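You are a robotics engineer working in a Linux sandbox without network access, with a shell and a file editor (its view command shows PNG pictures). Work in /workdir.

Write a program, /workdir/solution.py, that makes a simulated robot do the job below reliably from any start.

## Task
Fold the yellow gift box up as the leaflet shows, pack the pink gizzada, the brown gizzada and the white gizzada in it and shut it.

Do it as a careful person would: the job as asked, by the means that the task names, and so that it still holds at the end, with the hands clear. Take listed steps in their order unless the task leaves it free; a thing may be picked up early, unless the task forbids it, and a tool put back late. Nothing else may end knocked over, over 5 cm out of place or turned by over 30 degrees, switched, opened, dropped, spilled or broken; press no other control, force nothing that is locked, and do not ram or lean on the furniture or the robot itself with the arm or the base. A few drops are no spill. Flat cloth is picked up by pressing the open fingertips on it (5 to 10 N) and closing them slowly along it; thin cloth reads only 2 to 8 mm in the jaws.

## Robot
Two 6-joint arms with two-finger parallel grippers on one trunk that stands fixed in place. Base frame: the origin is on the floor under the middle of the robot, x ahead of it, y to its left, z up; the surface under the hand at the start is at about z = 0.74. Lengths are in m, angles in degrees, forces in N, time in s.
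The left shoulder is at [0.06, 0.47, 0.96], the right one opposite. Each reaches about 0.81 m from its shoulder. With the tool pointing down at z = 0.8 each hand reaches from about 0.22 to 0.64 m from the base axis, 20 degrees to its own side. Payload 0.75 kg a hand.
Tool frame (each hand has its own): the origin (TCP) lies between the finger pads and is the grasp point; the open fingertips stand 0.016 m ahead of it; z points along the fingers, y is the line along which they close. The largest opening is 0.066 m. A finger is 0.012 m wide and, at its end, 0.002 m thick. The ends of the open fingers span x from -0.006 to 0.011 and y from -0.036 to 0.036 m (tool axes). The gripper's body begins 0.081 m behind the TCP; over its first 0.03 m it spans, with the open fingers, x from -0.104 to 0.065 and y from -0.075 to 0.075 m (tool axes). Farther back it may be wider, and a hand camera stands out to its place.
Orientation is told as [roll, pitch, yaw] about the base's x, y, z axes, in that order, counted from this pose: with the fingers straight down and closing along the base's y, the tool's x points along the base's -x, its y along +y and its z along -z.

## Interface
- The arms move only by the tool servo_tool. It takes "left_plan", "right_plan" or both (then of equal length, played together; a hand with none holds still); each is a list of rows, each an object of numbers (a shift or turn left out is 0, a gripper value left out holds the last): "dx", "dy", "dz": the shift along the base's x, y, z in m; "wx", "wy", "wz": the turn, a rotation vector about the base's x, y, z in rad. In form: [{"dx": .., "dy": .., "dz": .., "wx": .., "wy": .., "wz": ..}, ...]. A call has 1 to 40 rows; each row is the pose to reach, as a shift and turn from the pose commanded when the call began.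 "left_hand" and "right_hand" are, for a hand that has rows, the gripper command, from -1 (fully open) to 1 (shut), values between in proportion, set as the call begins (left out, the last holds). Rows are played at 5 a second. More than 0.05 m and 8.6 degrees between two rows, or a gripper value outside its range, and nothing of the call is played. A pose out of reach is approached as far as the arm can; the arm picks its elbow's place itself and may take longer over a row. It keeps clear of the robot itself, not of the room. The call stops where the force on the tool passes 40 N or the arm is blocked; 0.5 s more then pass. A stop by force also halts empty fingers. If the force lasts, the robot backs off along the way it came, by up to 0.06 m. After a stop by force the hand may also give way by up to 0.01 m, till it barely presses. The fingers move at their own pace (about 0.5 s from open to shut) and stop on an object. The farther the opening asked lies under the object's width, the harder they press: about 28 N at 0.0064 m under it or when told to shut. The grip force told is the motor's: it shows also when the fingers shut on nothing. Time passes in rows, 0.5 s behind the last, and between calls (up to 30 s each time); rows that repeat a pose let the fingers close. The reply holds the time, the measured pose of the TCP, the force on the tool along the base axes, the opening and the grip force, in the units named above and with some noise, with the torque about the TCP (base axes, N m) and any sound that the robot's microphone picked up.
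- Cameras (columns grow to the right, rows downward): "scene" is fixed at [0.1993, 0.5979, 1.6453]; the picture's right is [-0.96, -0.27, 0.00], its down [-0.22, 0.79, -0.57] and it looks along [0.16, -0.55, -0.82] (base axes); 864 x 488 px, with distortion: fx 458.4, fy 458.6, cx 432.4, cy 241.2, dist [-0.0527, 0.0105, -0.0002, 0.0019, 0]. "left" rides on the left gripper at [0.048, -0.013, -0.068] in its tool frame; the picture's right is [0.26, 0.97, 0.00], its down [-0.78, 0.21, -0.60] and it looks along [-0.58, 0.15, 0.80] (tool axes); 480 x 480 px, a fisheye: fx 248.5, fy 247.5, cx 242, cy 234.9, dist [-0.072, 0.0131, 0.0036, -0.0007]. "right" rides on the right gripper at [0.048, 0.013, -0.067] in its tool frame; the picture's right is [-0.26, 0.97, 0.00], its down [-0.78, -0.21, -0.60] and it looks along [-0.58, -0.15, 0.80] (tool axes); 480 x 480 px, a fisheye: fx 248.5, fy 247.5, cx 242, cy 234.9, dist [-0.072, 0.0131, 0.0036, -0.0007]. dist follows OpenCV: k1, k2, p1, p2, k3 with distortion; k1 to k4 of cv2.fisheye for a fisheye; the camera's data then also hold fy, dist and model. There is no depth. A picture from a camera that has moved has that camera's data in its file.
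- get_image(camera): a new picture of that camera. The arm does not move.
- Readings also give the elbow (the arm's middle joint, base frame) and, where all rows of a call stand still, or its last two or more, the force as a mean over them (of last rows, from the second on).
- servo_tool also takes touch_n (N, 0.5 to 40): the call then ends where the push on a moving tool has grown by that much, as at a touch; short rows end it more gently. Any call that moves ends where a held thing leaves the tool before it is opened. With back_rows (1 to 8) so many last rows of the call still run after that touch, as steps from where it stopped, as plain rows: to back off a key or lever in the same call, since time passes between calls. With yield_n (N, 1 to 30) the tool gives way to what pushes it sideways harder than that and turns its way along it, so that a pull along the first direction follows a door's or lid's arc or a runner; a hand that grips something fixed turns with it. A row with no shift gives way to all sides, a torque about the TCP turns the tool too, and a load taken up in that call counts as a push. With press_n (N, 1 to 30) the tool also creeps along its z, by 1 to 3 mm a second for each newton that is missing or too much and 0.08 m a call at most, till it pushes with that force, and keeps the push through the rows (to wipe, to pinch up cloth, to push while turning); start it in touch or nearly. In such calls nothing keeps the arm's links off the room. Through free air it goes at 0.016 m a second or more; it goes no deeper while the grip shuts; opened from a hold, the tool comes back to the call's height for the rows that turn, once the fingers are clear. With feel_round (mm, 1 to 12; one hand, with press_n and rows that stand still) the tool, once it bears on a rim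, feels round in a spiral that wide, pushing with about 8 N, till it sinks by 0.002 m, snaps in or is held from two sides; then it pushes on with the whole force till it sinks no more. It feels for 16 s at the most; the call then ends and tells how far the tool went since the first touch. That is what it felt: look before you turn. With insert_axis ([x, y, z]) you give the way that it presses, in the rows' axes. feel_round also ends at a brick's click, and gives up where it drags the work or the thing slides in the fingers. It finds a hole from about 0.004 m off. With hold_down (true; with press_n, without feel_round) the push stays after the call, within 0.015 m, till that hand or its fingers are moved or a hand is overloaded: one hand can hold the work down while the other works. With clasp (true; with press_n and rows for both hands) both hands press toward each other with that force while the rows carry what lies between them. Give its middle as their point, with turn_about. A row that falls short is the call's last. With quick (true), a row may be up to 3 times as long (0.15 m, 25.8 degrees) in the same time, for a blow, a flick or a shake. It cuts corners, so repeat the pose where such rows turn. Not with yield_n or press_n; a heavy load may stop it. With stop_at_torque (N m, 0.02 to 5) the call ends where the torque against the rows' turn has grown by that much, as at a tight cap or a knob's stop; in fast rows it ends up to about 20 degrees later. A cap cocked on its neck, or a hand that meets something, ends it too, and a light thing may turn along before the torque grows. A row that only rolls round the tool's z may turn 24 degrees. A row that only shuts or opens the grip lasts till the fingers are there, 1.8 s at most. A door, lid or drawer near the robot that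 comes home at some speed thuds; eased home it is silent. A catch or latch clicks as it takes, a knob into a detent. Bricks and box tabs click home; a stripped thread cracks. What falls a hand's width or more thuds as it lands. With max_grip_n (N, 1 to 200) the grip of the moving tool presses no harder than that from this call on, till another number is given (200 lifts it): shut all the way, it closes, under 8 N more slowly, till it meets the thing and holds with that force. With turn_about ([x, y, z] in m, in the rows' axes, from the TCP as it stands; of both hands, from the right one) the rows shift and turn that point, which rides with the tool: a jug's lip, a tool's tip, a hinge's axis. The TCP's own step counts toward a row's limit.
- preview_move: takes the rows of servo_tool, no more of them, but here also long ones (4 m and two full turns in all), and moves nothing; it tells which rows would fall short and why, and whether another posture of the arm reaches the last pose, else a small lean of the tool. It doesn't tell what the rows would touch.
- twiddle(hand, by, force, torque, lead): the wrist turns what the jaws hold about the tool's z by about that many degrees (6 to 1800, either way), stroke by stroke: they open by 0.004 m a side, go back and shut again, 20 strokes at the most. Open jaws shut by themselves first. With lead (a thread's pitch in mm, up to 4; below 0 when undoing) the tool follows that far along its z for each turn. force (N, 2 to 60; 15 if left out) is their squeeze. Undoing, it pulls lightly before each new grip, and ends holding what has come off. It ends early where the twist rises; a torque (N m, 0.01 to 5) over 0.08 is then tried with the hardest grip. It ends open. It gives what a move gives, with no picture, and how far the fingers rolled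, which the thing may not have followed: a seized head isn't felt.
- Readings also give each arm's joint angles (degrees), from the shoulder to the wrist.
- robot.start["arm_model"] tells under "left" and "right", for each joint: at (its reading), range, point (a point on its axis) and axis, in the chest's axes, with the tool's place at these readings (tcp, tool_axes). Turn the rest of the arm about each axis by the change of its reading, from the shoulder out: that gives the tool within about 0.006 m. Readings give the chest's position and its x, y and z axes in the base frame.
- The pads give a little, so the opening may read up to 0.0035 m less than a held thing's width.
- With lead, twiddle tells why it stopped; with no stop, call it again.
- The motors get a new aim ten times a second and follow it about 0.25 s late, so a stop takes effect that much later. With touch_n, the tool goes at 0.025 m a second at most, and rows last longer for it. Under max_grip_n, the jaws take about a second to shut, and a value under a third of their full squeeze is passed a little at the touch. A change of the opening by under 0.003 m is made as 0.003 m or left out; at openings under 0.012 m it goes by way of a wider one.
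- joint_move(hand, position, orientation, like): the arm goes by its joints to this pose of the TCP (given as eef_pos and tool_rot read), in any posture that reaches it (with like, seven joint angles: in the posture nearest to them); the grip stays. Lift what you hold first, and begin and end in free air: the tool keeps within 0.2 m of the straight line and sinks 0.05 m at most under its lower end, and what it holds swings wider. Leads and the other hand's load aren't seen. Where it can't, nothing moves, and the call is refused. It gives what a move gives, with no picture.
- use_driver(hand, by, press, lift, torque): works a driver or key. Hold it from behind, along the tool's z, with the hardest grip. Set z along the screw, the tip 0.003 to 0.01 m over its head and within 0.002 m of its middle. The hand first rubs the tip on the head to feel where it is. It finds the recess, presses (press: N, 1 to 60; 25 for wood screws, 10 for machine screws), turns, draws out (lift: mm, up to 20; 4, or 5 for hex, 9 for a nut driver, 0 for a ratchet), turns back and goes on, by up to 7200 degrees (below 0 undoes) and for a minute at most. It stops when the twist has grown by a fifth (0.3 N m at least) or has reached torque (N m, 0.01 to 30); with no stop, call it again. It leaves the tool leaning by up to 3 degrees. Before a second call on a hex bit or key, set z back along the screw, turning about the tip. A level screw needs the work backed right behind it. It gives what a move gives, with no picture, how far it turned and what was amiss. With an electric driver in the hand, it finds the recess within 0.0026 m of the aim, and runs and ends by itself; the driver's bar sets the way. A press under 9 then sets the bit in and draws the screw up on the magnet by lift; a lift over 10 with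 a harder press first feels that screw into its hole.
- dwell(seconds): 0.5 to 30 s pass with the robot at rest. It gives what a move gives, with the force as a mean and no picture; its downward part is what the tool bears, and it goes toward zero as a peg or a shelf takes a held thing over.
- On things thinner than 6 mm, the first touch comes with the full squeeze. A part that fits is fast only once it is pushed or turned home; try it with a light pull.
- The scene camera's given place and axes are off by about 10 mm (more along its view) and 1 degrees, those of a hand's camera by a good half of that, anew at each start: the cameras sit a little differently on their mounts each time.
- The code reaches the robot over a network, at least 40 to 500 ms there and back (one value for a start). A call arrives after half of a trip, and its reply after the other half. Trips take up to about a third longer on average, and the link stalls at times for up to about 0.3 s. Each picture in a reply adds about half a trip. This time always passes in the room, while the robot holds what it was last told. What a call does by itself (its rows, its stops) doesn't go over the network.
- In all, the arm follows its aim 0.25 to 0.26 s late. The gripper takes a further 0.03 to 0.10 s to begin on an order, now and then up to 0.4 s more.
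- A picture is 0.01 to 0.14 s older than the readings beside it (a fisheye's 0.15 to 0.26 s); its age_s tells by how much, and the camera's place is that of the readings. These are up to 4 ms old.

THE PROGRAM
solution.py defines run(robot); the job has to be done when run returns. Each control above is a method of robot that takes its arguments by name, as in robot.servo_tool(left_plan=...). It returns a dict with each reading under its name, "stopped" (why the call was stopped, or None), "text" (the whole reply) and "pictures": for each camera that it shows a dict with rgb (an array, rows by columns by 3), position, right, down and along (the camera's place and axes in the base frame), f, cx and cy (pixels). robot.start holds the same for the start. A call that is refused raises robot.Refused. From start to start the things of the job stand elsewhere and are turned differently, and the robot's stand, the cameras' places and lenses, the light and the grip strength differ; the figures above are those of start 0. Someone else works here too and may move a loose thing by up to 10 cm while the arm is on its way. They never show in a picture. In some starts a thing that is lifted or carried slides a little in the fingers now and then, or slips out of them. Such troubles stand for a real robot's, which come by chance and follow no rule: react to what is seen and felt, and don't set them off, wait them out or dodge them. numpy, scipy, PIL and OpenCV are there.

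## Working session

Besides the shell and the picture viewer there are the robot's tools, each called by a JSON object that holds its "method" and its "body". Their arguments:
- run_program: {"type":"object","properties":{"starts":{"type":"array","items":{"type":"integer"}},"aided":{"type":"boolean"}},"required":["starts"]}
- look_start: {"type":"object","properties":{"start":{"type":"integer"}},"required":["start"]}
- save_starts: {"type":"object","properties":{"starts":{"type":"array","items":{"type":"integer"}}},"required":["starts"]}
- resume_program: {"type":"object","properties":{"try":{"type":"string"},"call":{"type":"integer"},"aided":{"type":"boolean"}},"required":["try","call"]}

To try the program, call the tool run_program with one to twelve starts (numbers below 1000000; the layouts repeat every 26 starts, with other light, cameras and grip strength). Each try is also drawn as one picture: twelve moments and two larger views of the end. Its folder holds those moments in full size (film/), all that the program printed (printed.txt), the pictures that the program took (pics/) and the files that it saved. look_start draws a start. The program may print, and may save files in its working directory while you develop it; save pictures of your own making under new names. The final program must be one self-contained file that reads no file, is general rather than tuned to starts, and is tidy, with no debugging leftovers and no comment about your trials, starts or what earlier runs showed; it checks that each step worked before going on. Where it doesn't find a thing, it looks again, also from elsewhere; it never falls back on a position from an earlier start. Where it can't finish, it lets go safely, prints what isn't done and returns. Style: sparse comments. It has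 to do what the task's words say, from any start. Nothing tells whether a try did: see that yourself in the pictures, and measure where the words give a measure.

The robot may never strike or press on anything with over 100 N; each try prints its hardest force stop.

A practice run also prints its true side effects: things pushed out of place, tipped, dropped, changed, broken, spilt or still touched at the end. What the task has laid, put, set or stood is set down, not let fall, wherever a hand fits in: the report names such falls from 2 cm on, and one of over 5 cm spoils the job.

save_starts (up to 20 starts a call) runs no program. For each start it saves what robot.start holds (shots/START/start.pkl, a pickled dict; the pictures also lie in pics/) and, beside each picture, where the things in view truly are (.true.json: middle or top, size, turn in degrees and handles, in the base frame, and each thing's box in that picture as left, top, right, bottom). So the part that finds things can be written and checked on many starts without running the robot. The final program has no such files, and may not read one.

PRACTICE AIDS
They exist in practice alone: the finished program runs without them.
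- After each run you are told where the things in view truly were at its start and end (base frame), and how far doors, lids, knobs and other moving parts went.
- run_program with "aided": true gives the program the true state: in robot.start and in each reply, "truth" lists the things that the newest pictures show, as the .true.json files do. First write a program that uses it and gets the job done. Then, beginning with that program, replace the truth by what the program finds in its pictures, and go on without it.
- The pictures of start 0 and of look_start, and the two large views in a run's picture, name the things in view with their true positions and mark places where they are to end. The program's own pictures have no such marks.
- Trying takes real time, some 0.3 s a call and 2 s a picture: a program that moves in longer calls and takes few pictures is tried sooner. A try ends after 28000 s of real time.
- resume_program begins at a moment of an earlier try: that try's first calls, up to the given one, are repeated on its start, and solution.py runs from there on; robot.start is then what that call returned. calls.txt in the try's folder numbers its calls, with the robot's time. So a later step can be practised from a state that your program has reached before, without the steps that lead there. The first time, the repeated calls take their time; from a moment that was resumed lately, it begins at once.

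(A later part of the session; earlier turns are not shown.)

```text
truly, at the end (base frame, m): yellow gift box left wall top middle [0.394, 0.125, 0.79], turned to 80.1 degrees (shut 90.0, open 0.0); yellow gift box right wall top middle [0.394, -0.085, 0.79], turned to 79.1 degrees (shut 90.0, open 0.0); yellow gift box left lid wing middle [0.394, 0.115, 0.77], turned to 96.4 degrees (shut 90.0, open 0.0); yellow gift box left inner wall middle [0.394, 0.121, 0.767], turned to 99.0 degrees (shut 90.0, open 0.0); yellow gift box right lid wing middle [0.394, -0.075, 0.77], turned to 96.1 degrees (shut 90.0, open 0.0); yellow gift box left outer wall middle [0.394, 0.128, 0.766], turned to 89.5 degrees (shut 90.0, open 0.0); yellow gift box right inner wall middle [0.394, -0.082, 0.768], turned to 99.9 degrees (shut 90.0, open 0.0); yellow gift box right outer wall middle [0.394, -0.089, 0.766], turned to 89.5 degrees (shut 90.0, open 0.0); yellow gift box lid middle [0.394, 0.02, 0.787], turned to 91.1 degrees (shut 90.0, open 0.0); yellow gift box back wall middle [0.445, 0.02, 0.766], turned to 91.6 degrees (shut 90.0, open 0.0); yellow gift box front wall middle [0.342, 0.02, 0.765], turned to 88.9 degrees (shut 90.0, open 0.0); yellow gift box tuck flap middle [0.345, 0.019, 0.764], turned to 88.4 degrees (shut 90.0, open 0.0); gift box leaflet middle [0.742, -0.041, 0.873], turned -81.0 degrees
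truly, parts that move: yellow gift box left lid wing turns from 90 (shut) to 0 (open) degrees: 0 at the start, 0 to 172 on the way, 96.4 at the end; yellow gift box right inner wall turns from 90 (shut) to 0 (open) degrees: 0 at the start, 0 to 108.1 on the way, 99.9 at the end; yellow gift box lid turns from 90 (shut) to 0 (open) degrees: -0 at the start, -3.6 to 91.1 on the way, 91.1 at the end; yellow gift box left back ear turns from 90 (shut) to 0 (open) degrees: 0 at the start, -38.4 to 172 on the way, 89.5 at the end; yellow gift box back wall turns from 90 (shut) to 0 (open) degrees: -0 at the start, -0 to 150.7 on the way, 91.6 at the end; yellow gift box right wall top turns from 90 (shut) to 0 (open) degrees: 0 at the start, -0.2 to 98.9 on the way, 79.1 at the end; yellow gift box tuck flap turns from 90 (shut) to 0 (open) degrees: 0 at the start, -0.2 to 139.1 on the way, 88.4 at the end; yellow gift box right outer wall turns from 90 (shut) to 0 (open) degrees: -0 at the start, -1.7 to 90.8 on the way, 89.5 at the end
The box is folded, packed and shut.

start 41: the program ran to its end; ended at 875 s after 532 calls; force stops 0; side effects: none; picture: runs/083_start41/film.png
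truly, at the start (base frame, m): yellow gift box middle [0.352, -0.083, 0.741], turned -94.0 degrees; pink gizzada middle [0.655, 0.154, 0.749], turned 58.0 degrees; yellow gift box inside top [0.356, -0.083, 0.743], turned -94.0 degrees; brown gizzada middle [0.461, 0.248, 0.749], turned -130.0 degrees; white gizzada middle [0.579, -0.298, 0.749], turned -20.0 degrees; yellow gift box right outer wall middle [0.344, -0.215, 0.741], turned to -0.0 degrees (shut 90.0, open 0.0); yellow gift box right back ear middle [0.418, -0.214, 0.741], turned to 0.0 degrees (shut 90.0, open 0.0); yellow gift box right wall top middle [0.342, -0.242, 0.741], turned to 0.0 degrees (shut 90.0, open 0.0); yellow gift box right inner wall middle [0.341, -0.269, 0.741], turned to 0.0 degrees (shut 90.0, open 0.0); yellow gift box right front ear middle [0.27, -0.205, 0.741], turned to -0.0 degrees (shut 90.0, open 0.0); yellow gift box back wall middle [0.428, -0.087, 0.741], turned to -0.0 degrees (shut 90.0, open 0.0); yellow gift box right lid wing middle [0.495, -0.206, 0.741], turned to 0.0 degrees (shut 90.0, open 0.0); yellow gift box front wall middle [0.277, -0.078, 0.741], turned to 0.0 degrees (shut 90.0, open 0.0); yellow gift box left inner wall middle [0.364, 0.103, 0.741], turned to 0.0 degrees (shut 90.0, open 0.0); yellow gift box left wall top middle [0.362, 0.077, 0.741], turned to 0.0 degrees (shut 90.0, open 0.0); yellow gift box left outer wall middle [0.36, 0.05, 0.741], turned to -0.0 degrees (shut 90.0, open 0.0)
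truly, at the end (base frame, m): yellow gift box middle [0.398, 0.015, 0.741], turned -89.0 degrees; yellow gift box left wall top middle [0.397, 0.12, 0.79], turned to 81.4 degrees (shut 90.0, open 0.0); yellow gift box right wall top middle [0.399, -0.09, 0.79], turned to 82.4 degrees (shut 90.0, open 0.0); yellow gift box left lid wing middle [0.397, 0.11, 0.77], turned to 96.1 degrees (shut 90.0, open 0.0); yellow gift box right lid wing middle [0.399, -0.08, 0.77], turned to 96.1 degrees (shut 90.0, open 0.0); yellow gift box left inner wall middle [0.397, 0.117, 0.767], turned to 97.7 degrees (shut 90.0, open 0.0); yellow gift box left outer wall middle [0.396, 0.124, 0.766], turned to 89.5 degrees (shut 90.0, open 0.0); yellow gift box right outer wall middle [0.399, -0.093, 0.766], turned to 89.5 degrees (shut 90.0, open 0.0); yellow gift box right inner wall middle [0.399, -0.086, 0.767], turned to 96.6 degrees (shut 90.0, open 0.0); yellow gift box lid middle [0.398, 0.015, 0.787], turned to 91.1 degrees (shut 90.0, open 0.0); yellow gift box back wall middle [0.449, 0.016, 0.766], turned to 91.6 degrees (shut 90.0, open 0.0); yellow gift box front wall middle [0.346, 0.015, 0.765], turned to 88.9 degrees (shut 90.0, open 0.0)
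truly, parts that move: yellow gift box right outer wall turns from 90 (shut) to 0 (open) degrees: -0 at the start, -5.3 to 90.7 on the way, 89.5 at the end; yellow gift box right back ear turns from 90 (shut) to 0 (open) degrees: 0 at the start, -60.2 to 172 on the way, 89.4 at the end; yellow gift box right wall top turns from 90 (shut) to 0 (open) degrees: 0 at the start, 0 to 99.1 on the way, 82.4 at the end; yellow gift box right inner wall turns from 90 (shut) to 0 (open) degrees: 0 at the start, 0 to 110.7 on the way, 96.6 at the end; yellow gift box right front ear turns from 90 (shut) to 0 (open) degrees: -0 at the start, -73.8 to 172 on the way, 89.4 at the end; yellow gift box back wall turns from 90 (shut) to 0 (open) degrees: -0 at the start, -0 to 156.8 on the way, 91.6 at the end; yellow gift box right lid wing turns from 90 (shut) to 0 (open) degrees: 0 at the start, -11.8 to 172 on the way, 96.1 at the end; yellow gift box front wall turns from 90 (shut) to 0 (open) degrees: 0 at the start, 0 to 159.4 on the way, 88.9 at the end
The box is folded, packed and shut.

start 43: the program ran to its end; ended at 1076 s after 554 calls; force stops 0; side effects: none; picture: runs/083_start43/film.png
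truly, at the start (base frame, m): yellow gift box middle [0.44, -0.002, 0.741], turned 152.0 degrees; pink gizzada middle [0.33, 0.27, 0.749], turned -132.0 degrees; yellow gift box inside top [0.438, -0.005, 0.743], turned 152.0 degrees; brown gizzada middle [0.517, 0.205, 0.749], turned 45.0 degrees; white gizzada middle [0.56, -0.279, 0.749], turned -135.0 degrees; yellow gift box lid middle [0.37, -0.134, 0.741], turned to -0.0 degrees (shut 90.0, open 0.0); yellow gift box right lid wing middle [0.269, -0.081, 0.741], turned to 0.0 degrees (shut 90.0, open 0.0); yellow gift box back wall middle [0.405, -0.069, 0.741], turned to -0.0 degrees (shut 90.0, open 0.0); yellow gift box right back ear middle [0.293, -0.008, 0.741], turned to 0.0 degrees (shut 90.0, open 0.0); yellow gift box tuck flap middle [0.337, -0.196, 0.741], turned to 0.0 degrees (shut 90.0, open 0.0); yellow gift box right front ear middle [0.363, 0.123, 0.741], turned to -0.0 degrees (shut 90.0, open 0.0); yellow gift box right outer wall middle [0.323, 0.06, 0.741], turned to -0.0 degrees (shut 90.0, open 0.0); yellow gift box left lid wing middle [0.471, -0.188, 0.741], turned to 0.0 degrees (shut 90.0, open 0.0); yellow gift box right wall top middle [0.299, 0.073, 0.741], turned to 0.0 degrees (shut 90.0, open 0.0); yellow gift box right inner wall middle [0.275, 0.085, 0.741], turned to 0.0 degrees (shut 90.0, open 0.0); yellow gift box left back ear middle [0.518, -0.127, 0.741], turned to 0.0 degrees (shut 90.0, open 0.0)
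truly, at the end (base frame, m): yellow gift box left wall top middle [0.388, 0.122, 0.79], turned to 81.4 degrees (shut 90.0, open 0.0); yellow gift box right wall top middle [0.394, -0.089, 0.79], turned to 81.7 degrees (shut 90.0, open 0.0); yellow gift box left lid wing middle [0.388, 0.111, 0.77], turned to 97.5 degrees (shut 90.0, open 0.0); yellow gift box right lid wing middle [0.393, -0.079, 0.77], turned to 96.4 degrees (shut 90.0, open 0.0); yellow gift box left inner wall middle [0.388, 0.118, 0.767], turned to 97.6 degrees (shut 90.0, open 0.0); yellow gift box left outer wall middle [0.388, 0.125, 0.766], turned to 89.5 degrees (shut 90.0, open 0.0); yellow gift box right inner wall middle [0.394, -0.085, 0.767], turned to 97.3 degrees (shut 90.0, open 0.0); yellow gift box right outer wall middle [0.394, -0.092, 0.766], turned to 89.5 degrees (shut 90.0, open 0.0); yellow gift box lid middle [0.391, 0.016, 0.787], turned to 91.1 degrees (shut 90.0, open 0.0); yellow gift box back wall middle [0.442, 0.018, 0.766], turned to 91.6 degrees (shut 90.0, open 0.0); yellow gift box tuck flap middle [0.342, 0.015, 0.764], turned to 88.4 degrees (shut 90.0, open 0.0); yellow gift box front wall middle [0.339, 0.015, 0.765], turned to 88.9 degrees (shut 90.0, open 0.0); gift box leaflet middle [0.793, 0.08, 0.873], turned -87.0 degrees
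truly, parts that move: yellow gift box lid turns from 90 (shut) to 0 (open) degrees: -0 at the start, -7 to 91.1 on the way, 91.1 at the end; yellow gift box right lid wing turns from 90 (shut) to 0 (open) degrees: 0 at the start, -11.4 to 172 on the way, 96.4 at the end; yellow gift box back wall turns from 90 (shut) to 0 (open) degrees: -0 at the start, -0 to 154.5 on the way, 91.6 at the end; yellow gift box right back ear turns from 90 (shut) to 0 (open) degrees: 0 at the start, -52.5 to 172 on the way, 89.4 at the end; yellow gift box tuck flap turns from 90 (shut) to 0 (open) degrees: 0 at the start, -1.5 to 142.5 on the way, 88.4 at the end; yellow gift box right front ear turns from 90 (shut) to 0 (open) degrees: -0 at the start, -70.5 to 172 on the way, 89.4 at the end; yellow gift box right outer wall turns from 90 (shut) to 0 (open) degrees: -0 at the start, -3.7 to 90.8 on the way, 89.5 at the end; yellow gift box left lid wing turns from 90 (shut) to 0 (open) degrees: 0 at the start, 0 to 172 on the way, 97.5 at the end
The box is folded, packed and shut.

start 47: the program ran to its end; ended at 1151 s after 617 calls; force stops 1, the hardest at 40 N; side effects: brown gizzada broken; picture: runs/083_start47/film.png
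truly, at the start (base frame, m): yellow gift box middle [0.378, -0.095, 0.741], turned -87.0 degrees; pink gizzada middle [0.375, 0.251, 0.749], turned 79.0 degrees; yellow gift box inside top [0.382, -0.094, 0.743], turned -87.0 degrees; brown gizzada middle [0.685, 0.206, 0.749], turned 29.0 degrees; white gizzada middle [0.511, -0.288, 0.749], turned 88.0 degrees; yellow gift box front wall middle [0.303, -0.099, 0.741], turned to 0.0 degrees (shut 90.0, open 0.0); yellow gift box right front ear middle [0.311, -0.225, 0.741], turned to -0.0 degrees (shut 90.0, open 0.0); yellow gift box right outer wall middle [0.385, -0.227, 0.741], turned to -0.0 degrees (shut 90.0, open 0.0); yellow gift box right wall top middle [0.387, -0.254, 0.741], turned to 0.0 degrees (shut 90.0, open 0.0); yellow gift box right inner wall middle [0.388, -0.281, 0.741], turned to 0.0 degrees (shut 90.0, open 0.0); yellow gift box left inner wall middle [0.369, 0.091, 0.741], turned to 0.0 degrees (shut 90.0, open 0.0); yellow gift box back wall middle [0.454, -0.091, 0.741], turned to -0.0 degrees (shut 90.0, open 0.0); yellow gift box right back ear middle [0.459, -0.218, 0.741], turned to 0.0 degrees (shut 90.0, open 0.0); yellow gift box left wall top middle [0.37, 0.065, 0.741], turned to 0.0 degrees (shut 90.0, open 0.0); yellow gift box left outer wall middle [0.372, 0.038, 0.741], turned to -0.0 degrees (shut 90.0, open 0.0); yellow gift box left front ear middle [0.298, 0.028, 0.741], turned to -0.0 degrees (shut 90.0, open 0.0)
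truly, at the end (base frame, m): yellow gift box right wall top middle [0.396, -0.088, 0.79], turned to 79.6 degrees (shut 90.0, open 0.0); yellow gift box left wall top middle [0.391, 0.122, 0.79], turned to 82.9 degrees (shut 90.0, open 0.0); yellow gift box right lid wing middle [0.396, -0.078, 0.77], turned to 96.7 degrees (shut 90.0, open 0.0); yellow gift box left lid wing middle [0.391, 0.112, 0.77], turned to 96.8 degrees (shut 90.0, open 0.0); yellow gift box right inner wall middle [0.396, -0.084, 0.768], turned to 99.4 degrees (shut 90.0, open 0.0); yellow gift box right outer wall middle [0.396, -0.091, 0.766], turned to 89.5 degrees (shut 90.0, open 0.0); yellow gift box left outer wall middle [0.391, 0.126, 0.766], turned to 89.4 degrees (shut 90.0, open 0.0); yellow gift box left inner wall middle [0.391, 0.119, 0.767], turned to 96.2 degrees (shut 90.0, open 0.0); yellow gift box lid middle [0.394, 0.017, 0.787], turned to 91.1 degrees (shut 90.0, open 0.0); yellow gift box back wall middle [0.444, 0.018, 0.766], turned to 91.6 degrees (shut 90.0, open 0.0); yellow gift box front wall middle [0.342, 0.016, 0.765], turned to 88.9 degrees (shut 90.0, open 0.0); gift box leaflet middle [0.782, -0.191, 0.873], turned -88.0 degrees
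truly, parts that move: yellow gift box front wall turns from 90 (shut) to 0 (open) degrees: 0 at the start, 0 to 157.7 on the way, 88.9 at the end; yellow gift box right front ear turns from 90 (shut) to 0 (open) degrees: -0 at the start, -68.4 to 172 on the way, 89.4 at the end; yellow gift box right outer wall turns from 90 (shut) to 0 (open) degrees: -0 at the start, -2.5 to 90.7 on the way, 89.5 at the end; yellow gift box right wall top turns from 90 (shut) to 0 (open) degrees: 0 at the start, 0 to 99.2 on the way, 79.6 at the end; yellow gift box right inner wall turns from 90 (shut) to 0 (open) degrees: 0 at the start, 0 to 107.6 on the way, 99.4 at the end; yellow gift box left inner wall turns from 90 (shut) to 0 (open) degrees: 0 at the start, 0 to 109.7 on the way, 96.2 at the end; yellow gift box back wall turns from 90 (shut) to 0 (open) degrees: -0 at the start, -0 to 157.7 on the way, 91.6 at the end; yellow gift box right back ear turns from 90 (shut) to 0 (open) degrees: 0 at the start, -63.5 to 172 on the way, 89.5 at the end
While trying to lift the front wall: a move was cut short (stopped in row 3 (left hand): the force on the tool passed its limit at 40 N (the readings are from after the stop); the commanded pose is now the measured one).
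While trying to pack the brown gizzada: the left hand has not got the gizzada.
While trying to pack the brown gizzada: the left hand has not got the gizzada.
The box is folded, packed and shut.

start 50: the program ran to its end; ended at 888 s after 543 calls; force stops 0; side effects: none; picture: runs/083_start50/film.png
truly, at the start (base frame, m): yellow gift box middle [0.376, -0.108, 0.741], turned -33.0 degrees; pink gizzada middle [0.345, 0.239, 0.749], turned 17.0 degrees; yellow gift box inside top [0.378, -0.105, 0.743], turned -33.0 degrees; brown gizzada middle [0.264, 0.272, 0.749], turned 82.0 degrees; white gizzada middle [0.346, -0.43, 0.749], turned -131.0 degrees; yellow gift box front wall middle [0.335, -0.171, 0.741], turned to 0.0 degrees (shut 90.0, open 0.0); yellow gift box right front ear middle [0.442, -0.24, 0.741], turned to -0.0 degrees (shut 90.0, open 0.0); yellow gift box left lid wing middle [0.363, 0.08, 0.741], turned to 0.0 degrees (shut 90.0, open 0.0); yellow gift box left back ear middle [0.311, 0.023, 0.741], turned to 0.0 degrees (shut 90.0, open 0.0); yellow gift box right outer wall middle [0.487, -0.181, 0.741], turned to -0.0 degrees (shut 90.0, open 0.0); yellow gift box right wall top middle [0.51, -0.196, 0.741], turned to 0.0 degrees (shut 90.0, open 0.0); yellow gift box lid middle [0.458, 0.017, 0.741], turned to -0.0 degrees (shut 90.0, open 0.0); yellow gift box right inner wall middle [0.532, -0.21, 0.741], turned to 0.0 degrees (shut 90.0, open 0.0); yellow gift box left front ear middle [0.229, -0.101, 0.741], turned to -0.0 degrees (shut 90.0, open 0.0); yellow gift box back wall middle [0.418, -0.045, 0.741], turned to -0.0 degrees (shut 90.0, open 0.0); yellow gift box left outer wall middle [0.265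, -0.036, 0.741], turned to -0.0 degrees (shut 90.0, open 0.0)
truly, at the end (base frame, m): yellow gift box left wall top middle [0.396, 0.119, 0.79], turned to 80.3 degrees (shut 90.0, open 0.0); yellow gift box right wall top middle [0.395, -0.091, 0.79], turned to 83.1 degrees (shut 90.0, open 0.0); yellow gift box left lid wing middle [0.396, 0.109, 0.77], turned to 98.3 degrees (shut 90.0, open 0.0); yellow gift box right lid wing middle [0.395, -0.08, 0.77], turned to 98.7 degrees (shut 90.0, open 0.0); yellow gift box left inner wall middle [0.396, 0.116, 0.767], turned to 98.8 degrees (shut 90.0, open 0.0); yellow gift box left outer wall middle [0.396, 0.123, 0.766], turned to 89.5 degrees (shut 90.0, open 0.0); yellow gift box right outer wall middle [0.395, -0.094, 0.766], turned to 89.4 degrees (shut 90.0, open 0.0); yellow gift box right inner wall middle [0.395, -0.087, 0.767], turned to 96.0 degrees (shut 90.0, open 0.0); yellow gift box lid middle [0.396, 0.014, 0.787], turned to 91.1 degrees (shut 90.0, open 0.0); yellow gift box back wall middle [0.447, 0.014, 0.766], turned to 91.6 degrees (shut 90.0, open 0.0); yellow gift box front wall middle [0.344, 0.014, 0.765], turned to 88.9 degrees (shut 90.0, open 0.0); yellow gift box tuck flap middle [0.347, 0.014, 0.764], turned to 88.4 degrees (shut 90.0, open 0.0); gift box leaflet middle [0.761, -0.136, 0.873], turned -94.0 degrees
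truly, parts that move: yellow gift box front wall turns from 90 (shut) to 0 (open) degrees: 0 at the start, 0 to 158.1 on the way, 88.9 at the end; yellow gift box right front ear turns from 90 (shut) to 0 (open) degrees: -0 at the start, -69.7 to 172 on the way, 89.4 at the end; yellow gift box left lid wing turns from 90 (shut) to 0 (open) degrees: 0 at the start, 0 to 172 on the way, 98.3 at the end; yellow gift box left back ear turns from 90 (shut) to 0 (open) degrees: 0 at the start, -39.8 to 172 on the way, 89.5 at the end; yellow gift box right outer wall turns from 90 (shut) to 0 (open) degrees: -0 at the start, -1.8 to 90.8 on the way, 89.4 at the end; yellow gift box right wall top turns from 90 (shut) to 0 (open) degrees: 0 at the start, 0 to 98.9 on the way, 83.1 at the end; yellow gift box lid turns from 90 (shut) to 0 (open) degrees: -0 at the start, -4.1 to 91.1 on the way, 91.1 at the end; yellow gift box right inner wall turns from 90 (shut) to 0 (open) degrees: 0 at the start, 0 to 107.9 on the way, 96 at the end
While trying to pack the white gizzada: the white gizzada is no longer where it was.
The box is folded, packed and shut.

start 70: the program ran to its end; ended at 1121 s after 544 calls; force stops 0; side effects: none; picture: runs/083_start70/film.png
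truly, at the start (base frame, m): yellow gift box middle [0.435, -0.011, 0.741], turned 138.0 degrees; pink gizzada middle [0.303, 0.284, 0.749], turned -36.0 degrees; yellow gift box inside top [0.432, -0.014, 0.743], turned 138.0 degrees; brown gizzada middle [0.395, 0.292, 0.749], turned 24.0 degrees; white gizzada middle [0.316, -0.309, 0.749], turned 116.0 degrees; yellow gift box right lid wing middle [0.249, -0.045, 0.741], turned to 0.0 degrees (shut 90.0, open 0.0); yellow gift box lid middle [0.334, -0.121, 0.741], turned to -0.0 degrees (shut 90.0, open 0.0); yellow gift box tuck flap middle [0.287, -0.173, 0.741], turned to -0.0 degrees (shut 90.0, open 0.0); yellow gift box right front ear middle [0.391, 0.129, 0.741], turned to -0.0 degrees (shut 90.0, open 0.0); yellow gift box right inner wall middle [0.298, 0.115, 0.741], turned to 0.0 degrees (shut 90.0, open 0.0); yellow gift box back wall middle [0.384, -0.067, 0.741], turned to -0.0 degrees (shut 90.0, open 0.0); yellow gift box right back ear middle [0.291, 0.02, 0.741], turned to 0.0 degrees (shut 90.0, open 0.0); yellow gift box right wall top middle [0.317, 0.097, 0.741], turned to 0.0 degrees (shut 90.0, open 0.0); yellow gift box right outer wall middle [0.337, 0.078, 0.741], turned to -0.0 degrees (shut 90.0, open 0.0); yellow gift box left lid wing middle [0.418, -0.199, 0.741], turned to 0.0 degrees (shut 90.0, open 0.0); yellow gift box left back ear middle [0.479, -0.151, 0.741], turned to 0.0 degrees (shut 90.0, open 0.0)
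truly, at the end (base frame, m): yellow gift box left wall top middle [0.397, 0.121, 0.79], turned to 79.8 degrees (shut 90.0, open 0.0); yellow gift box right wall top middle [0.396, -0.089, 0.79], turned to 79.5 degrees (shut 90.0, open 0.0); yellow gift box left lid wing middle [0.396, 0.111, 0.77], turned to 97.9 degrees (shut 90.0, open 0.0); yellow gift box right lid wing middle [0.396, -0.079, 0.77], turned to 97.2 degrees (shut 90.0, open 0.0); yellow gift box left inner wall middle [0.397, 0.117, 0.767], turned to 99.2 degrees (shut 90.0, open 0.0); yellow gift box right inner wall middle [0.396, -0.085, 0.768], turned to 99.5 degrees (shut 90.0, open 0.0); yellow gift box left outer wall middle [0.397, 0.124, 0.766], turned to 89.5 degrees (shut 90.0, open 0.0); yellow gift box right outer wall middle [0.396, -0.093, 0.766], turned to 89.5 degrees (shut 90.0, open 0.0); yellow gift box lid middle [0.396, 0.016, 0.787], turned to 91.1 degrees (shut 90.0, open 0.0); yellow gift box back wall middle [0.447, 0.016, 0.766], turned to 91.6 degrees (shut 90.0, open 0.0); yellow gift box front wall middle [0.344, 0.016, 0.765], turned to 88.9 degrees (shut 90.0, open 0.0); gift box leaflet middle [0.789, -0.074, 0.873], turned -87.0 degrees
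truly, parts that move: yellow gift box right lid wing turns from 90 (shut) to 0 (open) degrees: 0 at the start, -11.2 to 172 on the way, 97.2 at the end; yellow gift box lid turns from 90 (shut) to 0 (open) degrees: -0 at the start, -2.5 to 91.1 on the way, 91.1 at the end; yellow gift box tuck flap turns from 90 (shut) to 0 (open) degrees: -0 at the start, -0 to 136.2 on the way, 88.4 at the end; yellow gift box right front ear turns from 90 (shut) to 0 (open) degrees: -0 at the start, -72.9 to 172 on the way, 89.4 at the end; yellow gift box right inner wall turns from 90 (shut) to 0 (open) degrees: 0 at the start, 0 to 107.8 on the way, 99.5 at the end; yellow gift box back wall turns from 90 (shut) to 0 (open) degrees: -0 at the start, -0 to 150.3 on the way, 91.6 at the end; yellow gift box right back ear turns from 90 (shut) to 0 (open) degrees: 0 at the start, -37.1 to 172 on the way, 89.5 at the end; yellow gift box right wall top turns from 90 (shut) to 0 (open) degrees: 0 at the start, 0 to 98.9 on the way, 79.5 at the end
The box is folded, packed and shut.

start 72: the program ran to its end; ended at 911 s after 559 calls; force stops 0; side effects: none; picture: runs/083_start72/film.png
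truly, at the start (base frame, m): yellow gift box middle [0.43, 0.016, 0.741], turned 82.0 degrees; pink gizzada middle [0.317, 0.225, 0.749], turned -105.0 degrees; yellow gift box inside top [0.426, 0.017, 0.743], turned 82.0 degrees; brown gizzada middle [0.581, 0.227, 0.749], turned 161.0 degrees; white gizzada middle [0.373, -0.283, 0.749], turned -9.0 degrees; yellow gift box left back ear middle [0.338, -0.099, 0.741], turned to 0.0 degrees (shut 90.0, open 0.0); yellow gift box left lid wing middle [0.264, -0.075, 0.741], turned to 0.0 degrees (shut 90.0, open 0.0); yellow gift box left outer wall middle [0.41, -0.115, 0.741], turned to -0.0 degrees (shut 90.0, open 0.0); yellow gift box left wall top middle [0.406, -0.142, 0.741], turned to 0.0 degrees (shut 90.0, open 0.0); yellow gift box left inner wall middle [0.403, -0.168, 0.741], turned to 0.0 degrees (shut 90.0, open 0.0); yellow gift box right inner wall middle [0.457, 0.201, 0.741], turned to 0.0 degrees (shut 90.0, open 0.0); yellow gift box right wall top middle [0.453, 0.174, 0.741], turned to 0.0 degrees (shut 90.0, open 0.0); yellow gift box back wall middle [0.355, 0.027, 0.741], turned to -0.0 degrees (shut 90.0, open 0.0); yellow gift box right outer wall middle [0.449, 0.147, 0.741], turned to -0.0 degrees (shut 90.0, open 0.0); yellow gift box right back ear middle [0.375, 0.153, 0.741], turned to 0.0 degrees (shut 90.0, open 0.0); yellow gift box left front ear middle [0.485, -0.12, 0.741], turned to -0.0 degrees (shut 90.0, open 0.0)
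truly, at the end (base frame, m): yellow gift box left wall top middle [0.4, 0.121, 0.79], turned to 79.7 degrees (shut 90.0, open 0.0); yellow gift box right wall top middle [0.397, -0.09, 0.79], turned to 80.0 degrees (shut 90.0, open 0.0); yellow gift box left lid wing middle [0.4, 0.11, 0.77], turned to 98.4 degrees (shut 90.0, open 0.0); yellow gift box right lid wing middle [0.397, -0.079, 0.77], turned to 98.3 degrees (shut 90.0, open 0.0); yellow gift box left inner wall middle [0.4, 0.117, 0.767], turned to 99.3 degrees (shut 90.0, open 0.0); yellow gift box left outer wall middle [0.4, 0.124, 0.766], turned to 89.5 degrees (shut 90.0, open 0.0); yellow gift box right inner wall middle [0.397, -0.086, 0.767], turned to 99.0 degrees (shut 90.0, open 0.0); yellow gift box right outer wall middle [0.397, -0.093, 0.766], turned to 89.5 degrees (shut 90.0, open 0.0); yellow gift box lid middle [0.399, 0.016, 0.787], turned to 91.1 degrees (shut 90.0, open 0.0); yellow gift box back wall middle [0.449, 0.015, 0.766], turned to 91.6 degrees (shut 90.0, open 0.0); yellow gift box front wall middle [0.346, 0.016, 0.765], turned to 88.9 degrees (shut 90.0, open 0.0); gift box leaflet middle [0.783, -0.029, 0.873], turned -80.0 degrees
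truly, parts that move: yellow gift box left back ear turns from 90 (shut) to 0 (open) degrees: 0 at the start, -65.8 to 172 on the way, 89.5 at the end; yellow gift box left lid wing turns from 90 (shut) to 0 (open) degrees: 0 at the start, 0 to 172 on the way, 98.4 at the end; yellow gift box left outer wall turns from 90 (shut) to 0 (open) degrees: -0 at the start, -0 to 90.8 on the way, 89.5 at the end; yellow gift box left wall top turns from 90 (shut) to 0 (open) degrees: 0 at the start, -0.1 to 99.1 on the way, 79.7 at the end; yellow gift box left inner wall turns from 90 (shut) to 0 (open) degrees: 0 at the start, 0 to 108.9 on the way, 99.3 at the end; yellow gift box right inner wall turns from 90 (shut) to 0 (open) degrees: 0 at the start, 0 to 101 on the way, 99 at the end; yellow gift box right wall top turns from 90 (shut) to 0 (open) degrees: 0 at the start, 0 to 99.1 on the way, 80 at the end; yellow gift box back wall turns from 90 (shut) to 0 (open) degrees: -0 at the start, -0 to 158.5 on the way, 91.6 at the end
The box is folded, packed and shut.
```

```bash
cd /workdir && ls && cmp solution.py runs/083_start26/solution.py && echo same && ls runs/083_start47 && cat runs/083_start47/printed.txt && wc -l *.py | tail -40
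```

```text
R.pkl
__pycache__
blank.py
build.py
built.py
cal_061.pkl
cal_062_start5.pkl
cal_062_start8.pkl
cam.py
core.py
d.sh
dev.py
devsol.py
eyes.py
fit22.pkl
geo.py
kin.py
lib.py
m.png
main.py
mont.py
old
ops.py
p.sh
pics
q.sh
r.sh
rig.py
runs
s.sh
shots
sight.py
solution.py
start0
t1.py
t10.py
t11.py
t12.py
t13.py
t14.py
t15.py
t16.py
t17.py
t18.py
t19.py
t2.py
t20.py
t21.py
t3.py
t4.py
t5.py
t6.py
t7.py
t8.py
t9.py
tab.py
v.sh
vis.py
same
calls.txt
film
film.png
pics
printed.txt
solution.py
While trying to lift the front wall: a move was cut short (stopped in row 3 (left hand): the force on the tool passed its limit at 40 N (the readings are from after the stop); the commanded pose is now the measured one).
While trying to pack the brown gizzada: the left hand has not got the gizzada.
While trying to pack the brown gizzada: the left hand has not got the gizzada.
The box is folded, packed and shut.
    12 build.py
  1449 built.py
    24 cam.py
   301 core.py
   188 dev.py
     6 devsol.py
   139 eyes.py
    96 geo.py
    40 kin.py
    77 lib.py
   315 main.py
    20 mont.py
   451 ops.py
    84 rig.py
   340 sight.py
  1559 solution.py
    26 t1.py
     8 t10.py
     4 t11.py
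    18 t12.py
    24 t13.py
    14 t14.py
     2 t15.py
    12 t16.py
    56 t17.py
    10 t18.py
    21 t19.py
    28 t2.py
    16 t20.py
    20 t21.py
    28 t3.py
    21 t4.py
    13 t5.py
     9 t6.py
    24 t7.py
    17 t8.py
    15 t9.py
    18 tab.py
    48 vis.py
  5642 total
```

```bash
cd /workdir && cat r.sh s.sh d.sh; cat build.py; ls runs/083_start47/pics | wc -l; tail -130 runs/083_start47/calls.txt | cut -c1-200
```

```text
#!/bin/bash
# r.sh RUN START [width]
cd /workdir; grep -v "~" runs/${1}_start$2/printed.txt | sed 's/np.float64//g; s/  */ /g; s/\[ /[/g' | cut -c1-${3:-220} | grep -v "^ *$"
#!/bin/bash
# step summary of all starts of a run
cd /workdir; for d in runs/${1}_*; do echo "## $d"; grep "==\|While\|Error\|Trouble:\|Not done\|The box is" $d/printed.txt | sed 's/^== //; s/ the / /g; s/ gizzada//g; s/ call / /; s/ t [0-9.]*$//; s/While trying to .*: /!!/' | cut -c1-110 | tr '\n' ';'; echo; done
cd /workdir; python3 -c "import solution; solution.run(None)" 2>&1 | tail -${1:-40}
import re,sys
out=[]
for f in 'core blank sight eyes ops main'.split():
    s=open(f+'.py').read()
    s=re.sub(r'^from \w+ import \*\n+','',s,flags=re.M)
    s=re.sub(r"    def note\(self, tag=''\):\n        pass\n\n",'',s)
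    s=re.sub(r'^ *self\.note\(.*\)\n','',s,flags=re.M)
    s=re.sub(r"^.*print\(f?'   .*\n",'',s,flags=re.M)
    out.append(s.strip('\n'))
s='\n\n\n'.join(out)+'\n'
head='"""Folds the gift box up, packs the three gizzadas in it and shuts it."""\n'
open(sys.argv[1] if len(sys.argv)>1 else 'solution.py','w').write(head+s)
220
488 908.2 s servo_tool
489 908.5 s get_image
490 908.9 s get_image
491 912.9 s servo_tool
492 915.9 s servo_tool
493 917.5 s servo_tool
494 918.8 s servo_tool
495 919.9 s servo_tool
496 922.2 s servo_tool
497 923.4 s servo_tool
498 925.2 s servo_tool
499 928.3 s servo_tool
500 932.0 s servo_tool
501 933.0 s servo_tool
502 933.3 s get_image
503 933.7 s get_image
504 937.3 s servo_tool
505 938.3 s servo_tool
506 938.6 s get_image
507 940.6 s servo_tool
508 943.0 s servo_tool
509 944.9 s servo_tool
510 947.2 s servo_tool
511 950.0 s servo_tool
512 951.6 s servo_tool
513 953.3 s servo_tool
514 954.9 s servo_tool
515 956.1 s servo_tool
516 959.0 s servo_tool
517 962.6 s servo_tool
518 963.6 s servo_tool
519 964.0 s get_image
520 964.5 s get_image
521 967.4 s servo_tool
522 969.4 s servo_tool
523 971.4 s servo_tool
524 974.9 s servo_tool
525 977.1 s servo_tool
526 978.3 s servo_tool
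527 979.5 s servo_tool
528 981.0 s servo_tool
529 982.5 s servo_tool
530 983.9 s servo_tool
531 985.6 s servo_tool
532 987.1 s servo_tool
533 988.5 s servo_tool
534 989.5 s servo_tool
535 995.3 s dwell
536 997.5 s servo_tool
537 999.1 s servo_tool
538 1001.2 s servo_tool
539 1004.9 s servo_tool
540 1005.9 s servo_tool
541 1006.2 s get_image
542 1006.7 s get_image
543 1010.6 s servo_tool
544 1013.0 s servo_tool
545 1015.5 s servo_tool
546 1017.4 s servo_tool
547 1018.4 s servo_tool
548 1019.6 s servo_tool
549 1020.8 s servo_tool
550 1022.0 s servo_tool
551 1023.2 s servo_tool
552 1025.4 s servo_tool
553 1028.0 s dwell
554 1029.5 s servo_tool
555 1031.7 s servo_tool
556 1033.6 s servo_tool
557 1037.5 s servo_tool
558 1040.4 s servo_tool
559 1042.2 s servo_tool
560 1043.3 s servo_tool
561 1043.6 s get_image
562 1044.1 s get_image
563 1047.9 s servo_tool
564 1050.4 s servo_tool
565 1052.8 s servo_tool
566 1054.8 s servo_tool
567 1055.8 s servo_tool
568 1057.0 s servo_tool
569 1058.3 s servo_tool
570 1059.5 s servo_tool
571 1060.7 s servo_tool
572 1062.7 s servo_tool
573 1065.4 s dwell
574 1066.9 s servo_tool
575 1069.1 s servo_tool
576 1070.9 s servo_tool
577 1074.7 s servo_tool
578 1077.5 s servo_tool
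579 1079.3 s servo_tool
580 1080.3 s servo_tool
581 1080.6 s get_image
582 1081.0 s get_image
583 1083.3 s servo_tool
584 1087.2 s servo_tool
585 1089.4 s servo_tool
586 1093.5 s servo_tool
587 1098.3 s dwell
588 1101.3 s servo_tool
589 1105.3 s servo_tool
590 1107.2 s servo_tool
591 1108.2 s servo_tool
592 1108.5 s get_image
593 1108.9 s get_image
594 1111.2 s servo_tool
595 1115.3 s servo_tool
596 1117.5 s servo_tool
597 1118.9 s servo_tool
598 1120.2 s servo_tool
599 1121.5 s servo_tool
600 1122.7 s servo_tool
601 1123.9 s servo_tool
602 1125.2 s servo_tool
603 1126.2 s servo_tool
604 1127.2 s servo_tool
605 1128.5 s servo_tool
606 1130.4 s servo_tool
607 1134.3 s servo_tool
608 1135.5 s servo_tool
609 1136.7 s servo_tool
610 1137.9 s servo_tool
611 1139.3 s servo_tool
612 1144.1 s dwell
613 1147.3 s servo_tool
614 1149.3 s servo_tool
615 1150.4 s servo_tool
616 1150.7 s get_image
617 1151.2 s get_image
```

```bash
cd /workdir && cat core.py
```

```text
from collections import Counter, namedtuple
from contextlib import suppress

import cv2
import numpy as np
from scipy.spatial import cKDTree
from scipy.spatial.transform import Rotation

LEFT, RIGHT = -1, 1
NAME = {LEFT: 'left', RIGHT: 'right'}
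TABLE = 740.
ZERO = np.zeros(3)


class Trouble(Exception):
    pass


class Slipped(Trouble):
    pass


# ---------------------------------------------------------------- geometry (mm, degrees, N)

def vec(*v):
    return np.array(v, float)


def norm(v):
    return np.linalg.norm(v, axis=-1)


def sin(a):
    return np.sin(np.radians(a))


def cos(a):
    return np.cos(np.radians(a))


def wrap(a):
    return (a + 180) % 360 - 180


def about(axis, a):
    c, s, i, j = cos(a), sin(a), (axis + 1) % 3, (axis + 2) % 3
    R = np.eye(3)
    R[i, i], R[i, j], R[j, i], R[j, j] = c, -s, s, c
    return R


def exp_rot(v):
    return Rotation.from_rotvec(np.radians(v)).as_matrix()


def log_rot(R):
    return np.degrees(Rotation.from_matrix(R).as_rotvec())


# ---------------------------------------------------------------- arms

DOWN = np.diag([-1., 1, -1])
FLANGE = np.array([[0, 0, 1.], [0, 1, 0], [-1, 0, 0]])
TIP, MOUNT = vec(2.5, 0, 16), vec(44.8, 12.8, -83.2)
UPPER, FORE, HAND = vec(60, 0, 300), 300., 199.7
LIMITS = np.array([[-175, -100, 4, -175, 6, -175], [175, 69, 175, 175, 124, 175]])
STIFFNESS = np.radians([80, 230, 200, 40, 70, 20]) * 1000
SAG = vec(0, .155, .15, .4, .4, 0)
FRICTION, FRICTION_BY_LOAD = vec(.27, .17, .44, .18, .17, .25), vec(0, .068, 0, 0, 0, 0)

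# a pose of the fingertips, with the force and moment that they are to exert there
Way = namedtuple('Way', 'p R force moment', defaults=(ZERO, ZERO))


def shoulder(k):
    return vec(60, -470 * k, 960)


def chain(k, q):
    p, R, axes, joints = shoulder(k), np.eye(3), [], []
    links = (ZERO, UPPER, (FORE, 0, 0), ZERO, ZERO, (HAND, 0, 0))
    for axis, sign, angle, link in zip((2, 1, 1, 0, 1, 0), (k, 1, 1, k, 1, k), q - vec(0, 0, 90, 0, 0, 0), links):
        axes.append(R[:, axis] * sign)
        joints.append(p)
        R = R @ about(axis, sign * angle)
        p = p + R @ link
    R = R @ FLANGE
    return p + R @ TIP, R, np.array(axes), np.array(joints)


def inverse(k, p, R):
    w = p - R @ TIP - HAND * R[:, 2] - shoulder(k)
    r, d, upper = norm(w[:2]), norm(w), norm(UPPER)
    bend = np.arccos(np.clip((upper ** 2 + d * d - FORE ** 2) / (2 * upper * d), -1, 1))
    u = np.pi / 2 - np.arctan2(w[2], r) - bend
    swing, dip = np.degrees([np.arctan2(w[1], w[0]), np.arctan2(upper * np.cos(u) - w[2], r - upper * np.sin(u))])
    lift = np.degrees(u - np.arctan2(UPPER[0], UPPER[2]))
    M = (about(2, swing) @ about(1, dip)).T @ R @ FLANGE.T
    a, b, c = np.degrees([np.arctan2(M[1, 0], -M[2, 0]), np.arccos(np.clip(M[0, 0], -1, 1)), np.arctan2(M[0, 1], M[0, 2])])
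    return vec(k * swing, lift, dip - lift + 90, k * a, b, k * c)


def gravity_load(R, axes, joints):
    fore = (joints[3] - joints[2]) / FORE
    mass = vec(0, .8, .32, .41, .12, .75)
    centre = np.array([joints[0], joints[1] + .65 * (joints[2] - joints[1]), joints[2] + 100 * fore,
                       joints[2] + 250 * fore, joints[3] + 40 * R[:, 2], joints[3] + R @ (-12, 0, 110)])
    lever = np.array([mass[j:] @ (centre[j:] - joints[j]) for j in range(6)])
    return (np.cross(lever, (0, 0, -9.81e-3)) * axes).sum(1)


def read_pose(reply, k):
    R = Rotation.from_euler('xyz', reply[NAME[k] + '_tool_rot'], degrees=True).as_matrix() @ DOWN
    return 1000 * vec(*reply[NAME[k] + '_eef_pos']) + R @ TIP, R


def true_pose(k, q, errors):
    """Pose of the fingertips at joint readings q; errors: 6 joint zeros, 3 of the base, 6 of the camera's mount."""
    p, R = chain(k, q + errors[:6])[:2]
    return p + errors[6:9], R


def picture_axes(picture):
    return Rotation.from_matrix(np.column_stack([picture[axis] for axis in ('right', 'down', 'along')])).as_matrix()


class Arm:
    droop = trim = np.zeros(6)

    def __init__(self, k, reply):
        self.k, self.errors = k, np.zeros(15)
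        self.lens = read_pose(reply, k)[1].T @ picture_axes(reply['pictures'][NAME[k]])
        self.read(reply)
        self.forget()

    def read(self, reply):
        self.q = inverse(self.k, *read_pose(reply, self.k))
        self.width = 1000 * reply[NAME[self.k] + '_width']

    def forget(self):
        self.goal, self.heading, self.synchronised = self.q, np.zeros(6), False
        self.command = self.aim(self.pose())

    def pose(self):
        return Way(*true_pose(self.k, self.q, self.errors))

    def camera(self, q, errors):
        p, R = true_pose(self.k, q, errors)
        return p + R @ (MOUNT * (1, self.k, 1) + errors[9:12]), R @ exp_rot(errors[12:]) @ self.lens

    def fingertip(self, finger):
        """Lowest corner of a fingertip; finger is 1 or -1 along the closing line, mirrored for the left hand."""
        p, R = self.pose()[:2]
        return p + R @ (-6 * np.sign(R[2, 0]), self.k * finger * self.width / 2, 0)

    def target(self):
        return Way(*true_pose(self.k, self.goal, self.errors), *self.load)

    def solve(self, way):
        return inverse(self.k, way.p - self.errors[6:9], way.R) - self.errors[:6]

    def margin(self, way):
        q = self.solve(way)
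        return np.minimum(q - LIMITS[0], LIMITS[1] - q).min()

    def ease(self, way):
        """The way, turned by a few degrees if that brings the wrist off its stops."""
        for _ in range(4):
            q = self.solve(way)
            within = np.clip(q, LIMITS[0] + 3, LIMITS[1] - 3)
            if 0 < abs(within - q)[3:].max() < 8:
                way = way._replace(R=true_pose(self.k, within, self.errors)[1])
        return way

    def prepare(self, way, firm):
        """Unless the hand is to press on something, joints that have stuck off their goal set out from where they are."""
        self.trim = np.clip(self.trim + .7 * (self.goal - self.q), -2, 2) * firm
        if norm(way.force) < 1 and not firm:
            self.goal = np.where(abs(self.q - self.goal) > .2, self.q, self.goal)

    def aim(self, way):
        """The pose to command so that the soft joints come to rest at way and exert its force."""
        q = self.solve(way)
        self.heading = np.clip(self.heading + (q - self.goal) / .1, -1, 1)
        self.goal, self.load = q, way[2:]
        p, R, axes, joints = chain(self.k, q)
        weight = gravity_load(R, axes, joints)
        torque = np.cross(axes, p - joints) @ way.force + axes @ way.moment
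        slack = self.heading * (FRICTION + FRICTION_BY_LOAD * abs(weight))
        return chain(self.k, q + slack + self.droop + self.trim - SAG * weight + torque / STIFFNESS)[:2]

    def swing(self, a, b):
        """Ways along the line from a to b, turned as by even motion of the joints, which keeps the wrist in range."""
        qa, qb = self.solve(a), self.solve(b)
        steps = np.linspace(0, 1, 3 + int(abs(qb - qa).max() / 12))[1:]
        return [Way(a.p + (b.p - a.p) * t, true_pose(self.k, qa + (qb - qa) * t, self.errors)[1]) for t in steps]


def between(a, b, t):
    mix = lambda u, v: u + (v - u) * t
    return Way(mix(a.p, b.p), exp_rot(log_rot(b.R @ a.R.T) * t) @ a.R, mix(a.force, b.force), mix(a.moment, b.moment))


class Rig:
    def __init__(self, robot):
        self.robot, self.reply = robot, robot.start
        self.arm = {k: Arm(k, robot.start) for k in NAME}
        self.clicked = False

    def call(self, control, **arguments):
        try:
            self.reply = getattr(self.robot, control)(**arguments)
        except self.robot.Refused as refusal:
            raise Trouble(f'a move was refused ({refusal})') from None
        self.clicked |= 'click' in self.reply['text']
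        for arm in self.arm.values():
            arm.read(self.reply)

    def synchronise(self, hands):
        """Rows count from the commanded pose, which is known exactly only after an absolute move."""
        for k in hands:
            arm = self.arm[k]
            if not arm.synchronised:
                now, arm.goal = arm.pose(), arm.q
                p, R = arm.aim(Way(now.p + (0, 0, 5), now.R))
                rpy = Rotation.from_matrix(R @ DOWN).as_euler('xyz', degrees=True)
                self.call('joint_move', hand=NAME[k], position=list((p - R @ TIP) / 1000), orientation=list(rpy))
                arm.command, arm.synchronised = (p, R), True

    def move(self, paths, speed=120, turn=35, rest=0, opening=None, grip=None, firm=()):
        """Plays each hand's way or list of ways; opening (mm) goes to all the hands that move, or by hand.

        The hands in firm make up for what they fell short by in their last move."""
        legs, ends = {}, {}
        for k, path in paths.items():
            legs[k] = [self.arm[k].target()] + (path if isinstance(path, list) else [path])
            ends[k] = np.cumsum([0] + [max(norm(b.p - a.p) / speed, norm(log_rot(b.R @ a.R.T)) / turn,
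                                           norm(b.force - a.force) / 25, 1e-3) for a, b in zip(legs[k], legs[k][1:])])
        n = int(np.ceil(5 * max(t[-1] for t in ends.values())))
        ways = {}
        for k, leg in legs.items():
            at = np.interp(np.linspace(0, ends[k][-1], n + 1)[1:-1], ends[k], range(len(leg)))
            ways[k] = [between(leg[int(t)], leg[int(t) + 1], t % 1) for t in at] + leg[-1:]
        for k in ways:
            ways[k] = list(map(self.arm[k].ease, ways[k]))
            if min(map(self.arm[k].margin, ways[k])) <= 0:
                raise Trouble(f'the {NAME[k]} hand cannot reach there')
        for k in ways:
            self.arm[k].prepare(ways[k][0], k in firm)
        rows = {k: [self.arm[k].aim(w) for w in ways[k] + ways[k][-1:] * rest] for k in ways}
        rows = self.refine(rows)
        options = {} if grip is None else {'max_grip_n': grip}
        if opening is not None:
            for k, width in (opening if isinstance(opening, dict) else dict.fromkeys(rows, opening)).items():
                options[NAME[k] + '_hand'] = float(np.clip(1 - width / 33, -1, 1))
        for i in range(0, max(map(len, rows.values())), 40):
            self.play({k: x[i:i + 40] for k, x in rows.items()}, dict(options))

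    def insist(self, paths, **options):
        """A move in which card may well come and go between the fingers."""
        for _ in range(5):
            with suppress(Slipped):
                return self.move(paths, **options)

    def refine(self, rows):
        """Splits the steps that are too long for one row."""
        steps = {k: [Way(*pose) for pose in [self.arm[k].command] + rows[k]] for k in rows}
        steps = {k: list(zip(w, w[1:])) for k, w in steps.items()}
        parts = np.max([[1 + int(max(norm(log_rot(b.R @ a.R.T)) / 8.3, norm(b.p - a.p) / 46)) for a, b in s]
                        for s in steps.values()], axis=0)
        return {k: [between(a, b, (i + 1) / n)[:2] for (a, b), n in zip(s, parts) for i in range(n)] for k, s in steps.items()}

    def play(self, rows, options):
        for k, poses in rows.items():
            p0, R0 = self.arm[k].command
            steps = [np.r_[(p - R @ TIP - p0 + R0 @ TIP) / 1000, np.radians(log_rot(R @ R0.T))] for p, R in poses]
            options[NAME[k] + '_plan'] = [dict(zip(('dx', 'dy', 'dz', 'wx', 'wy', 'wz'), s.tolist())) for s in steps]
        self.call('servo_tool', **options)
        for k, poses in rows.items():
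            self.arm[k].command = poses[-1]
        if self.reply['stopped'] or 'out of reach' in self.reply['text']:
            for arm in self.arm.values():
                arm.forget()
            why = self.reply['stopped'] or 'out of reach'
            raise (Slipped if 'left the tool' in why else Trouble)(f'a move was cut short ({why})')

    def travel(self, goals, over, opening=None):
        """Goes up to a height over the table, across, and down to each hand's way."""
        paths = {}
        for k, goal in goals.items():
            a, b = (Way(vec(*w.p[:2], max(w.p[2], TABLE + over)), w.R) for w in (self.arm[k].target(), goal))
            paths[k] = [a] + self.arm[k].swing(a, b) + [goal]
        self.move(paths, speed=150, turn=36, opening=opening, grip=None if opening is None else 200)
        for arm in map(self.arm.get, goals):
            arm.droop = arm.droop + .3 * np.clip(arm.goal - arm.q, -.5, .5) * (SAG > 0)

    def jaws(self, hands, opening, grip=None, rest=3):
        self.move({k: self.arm[k].target() for k in hands}, opening=opening, grip=grip, rest=rest)

    def wait(self, seconds):
        self.call('dwell', seconds=seconds)
```

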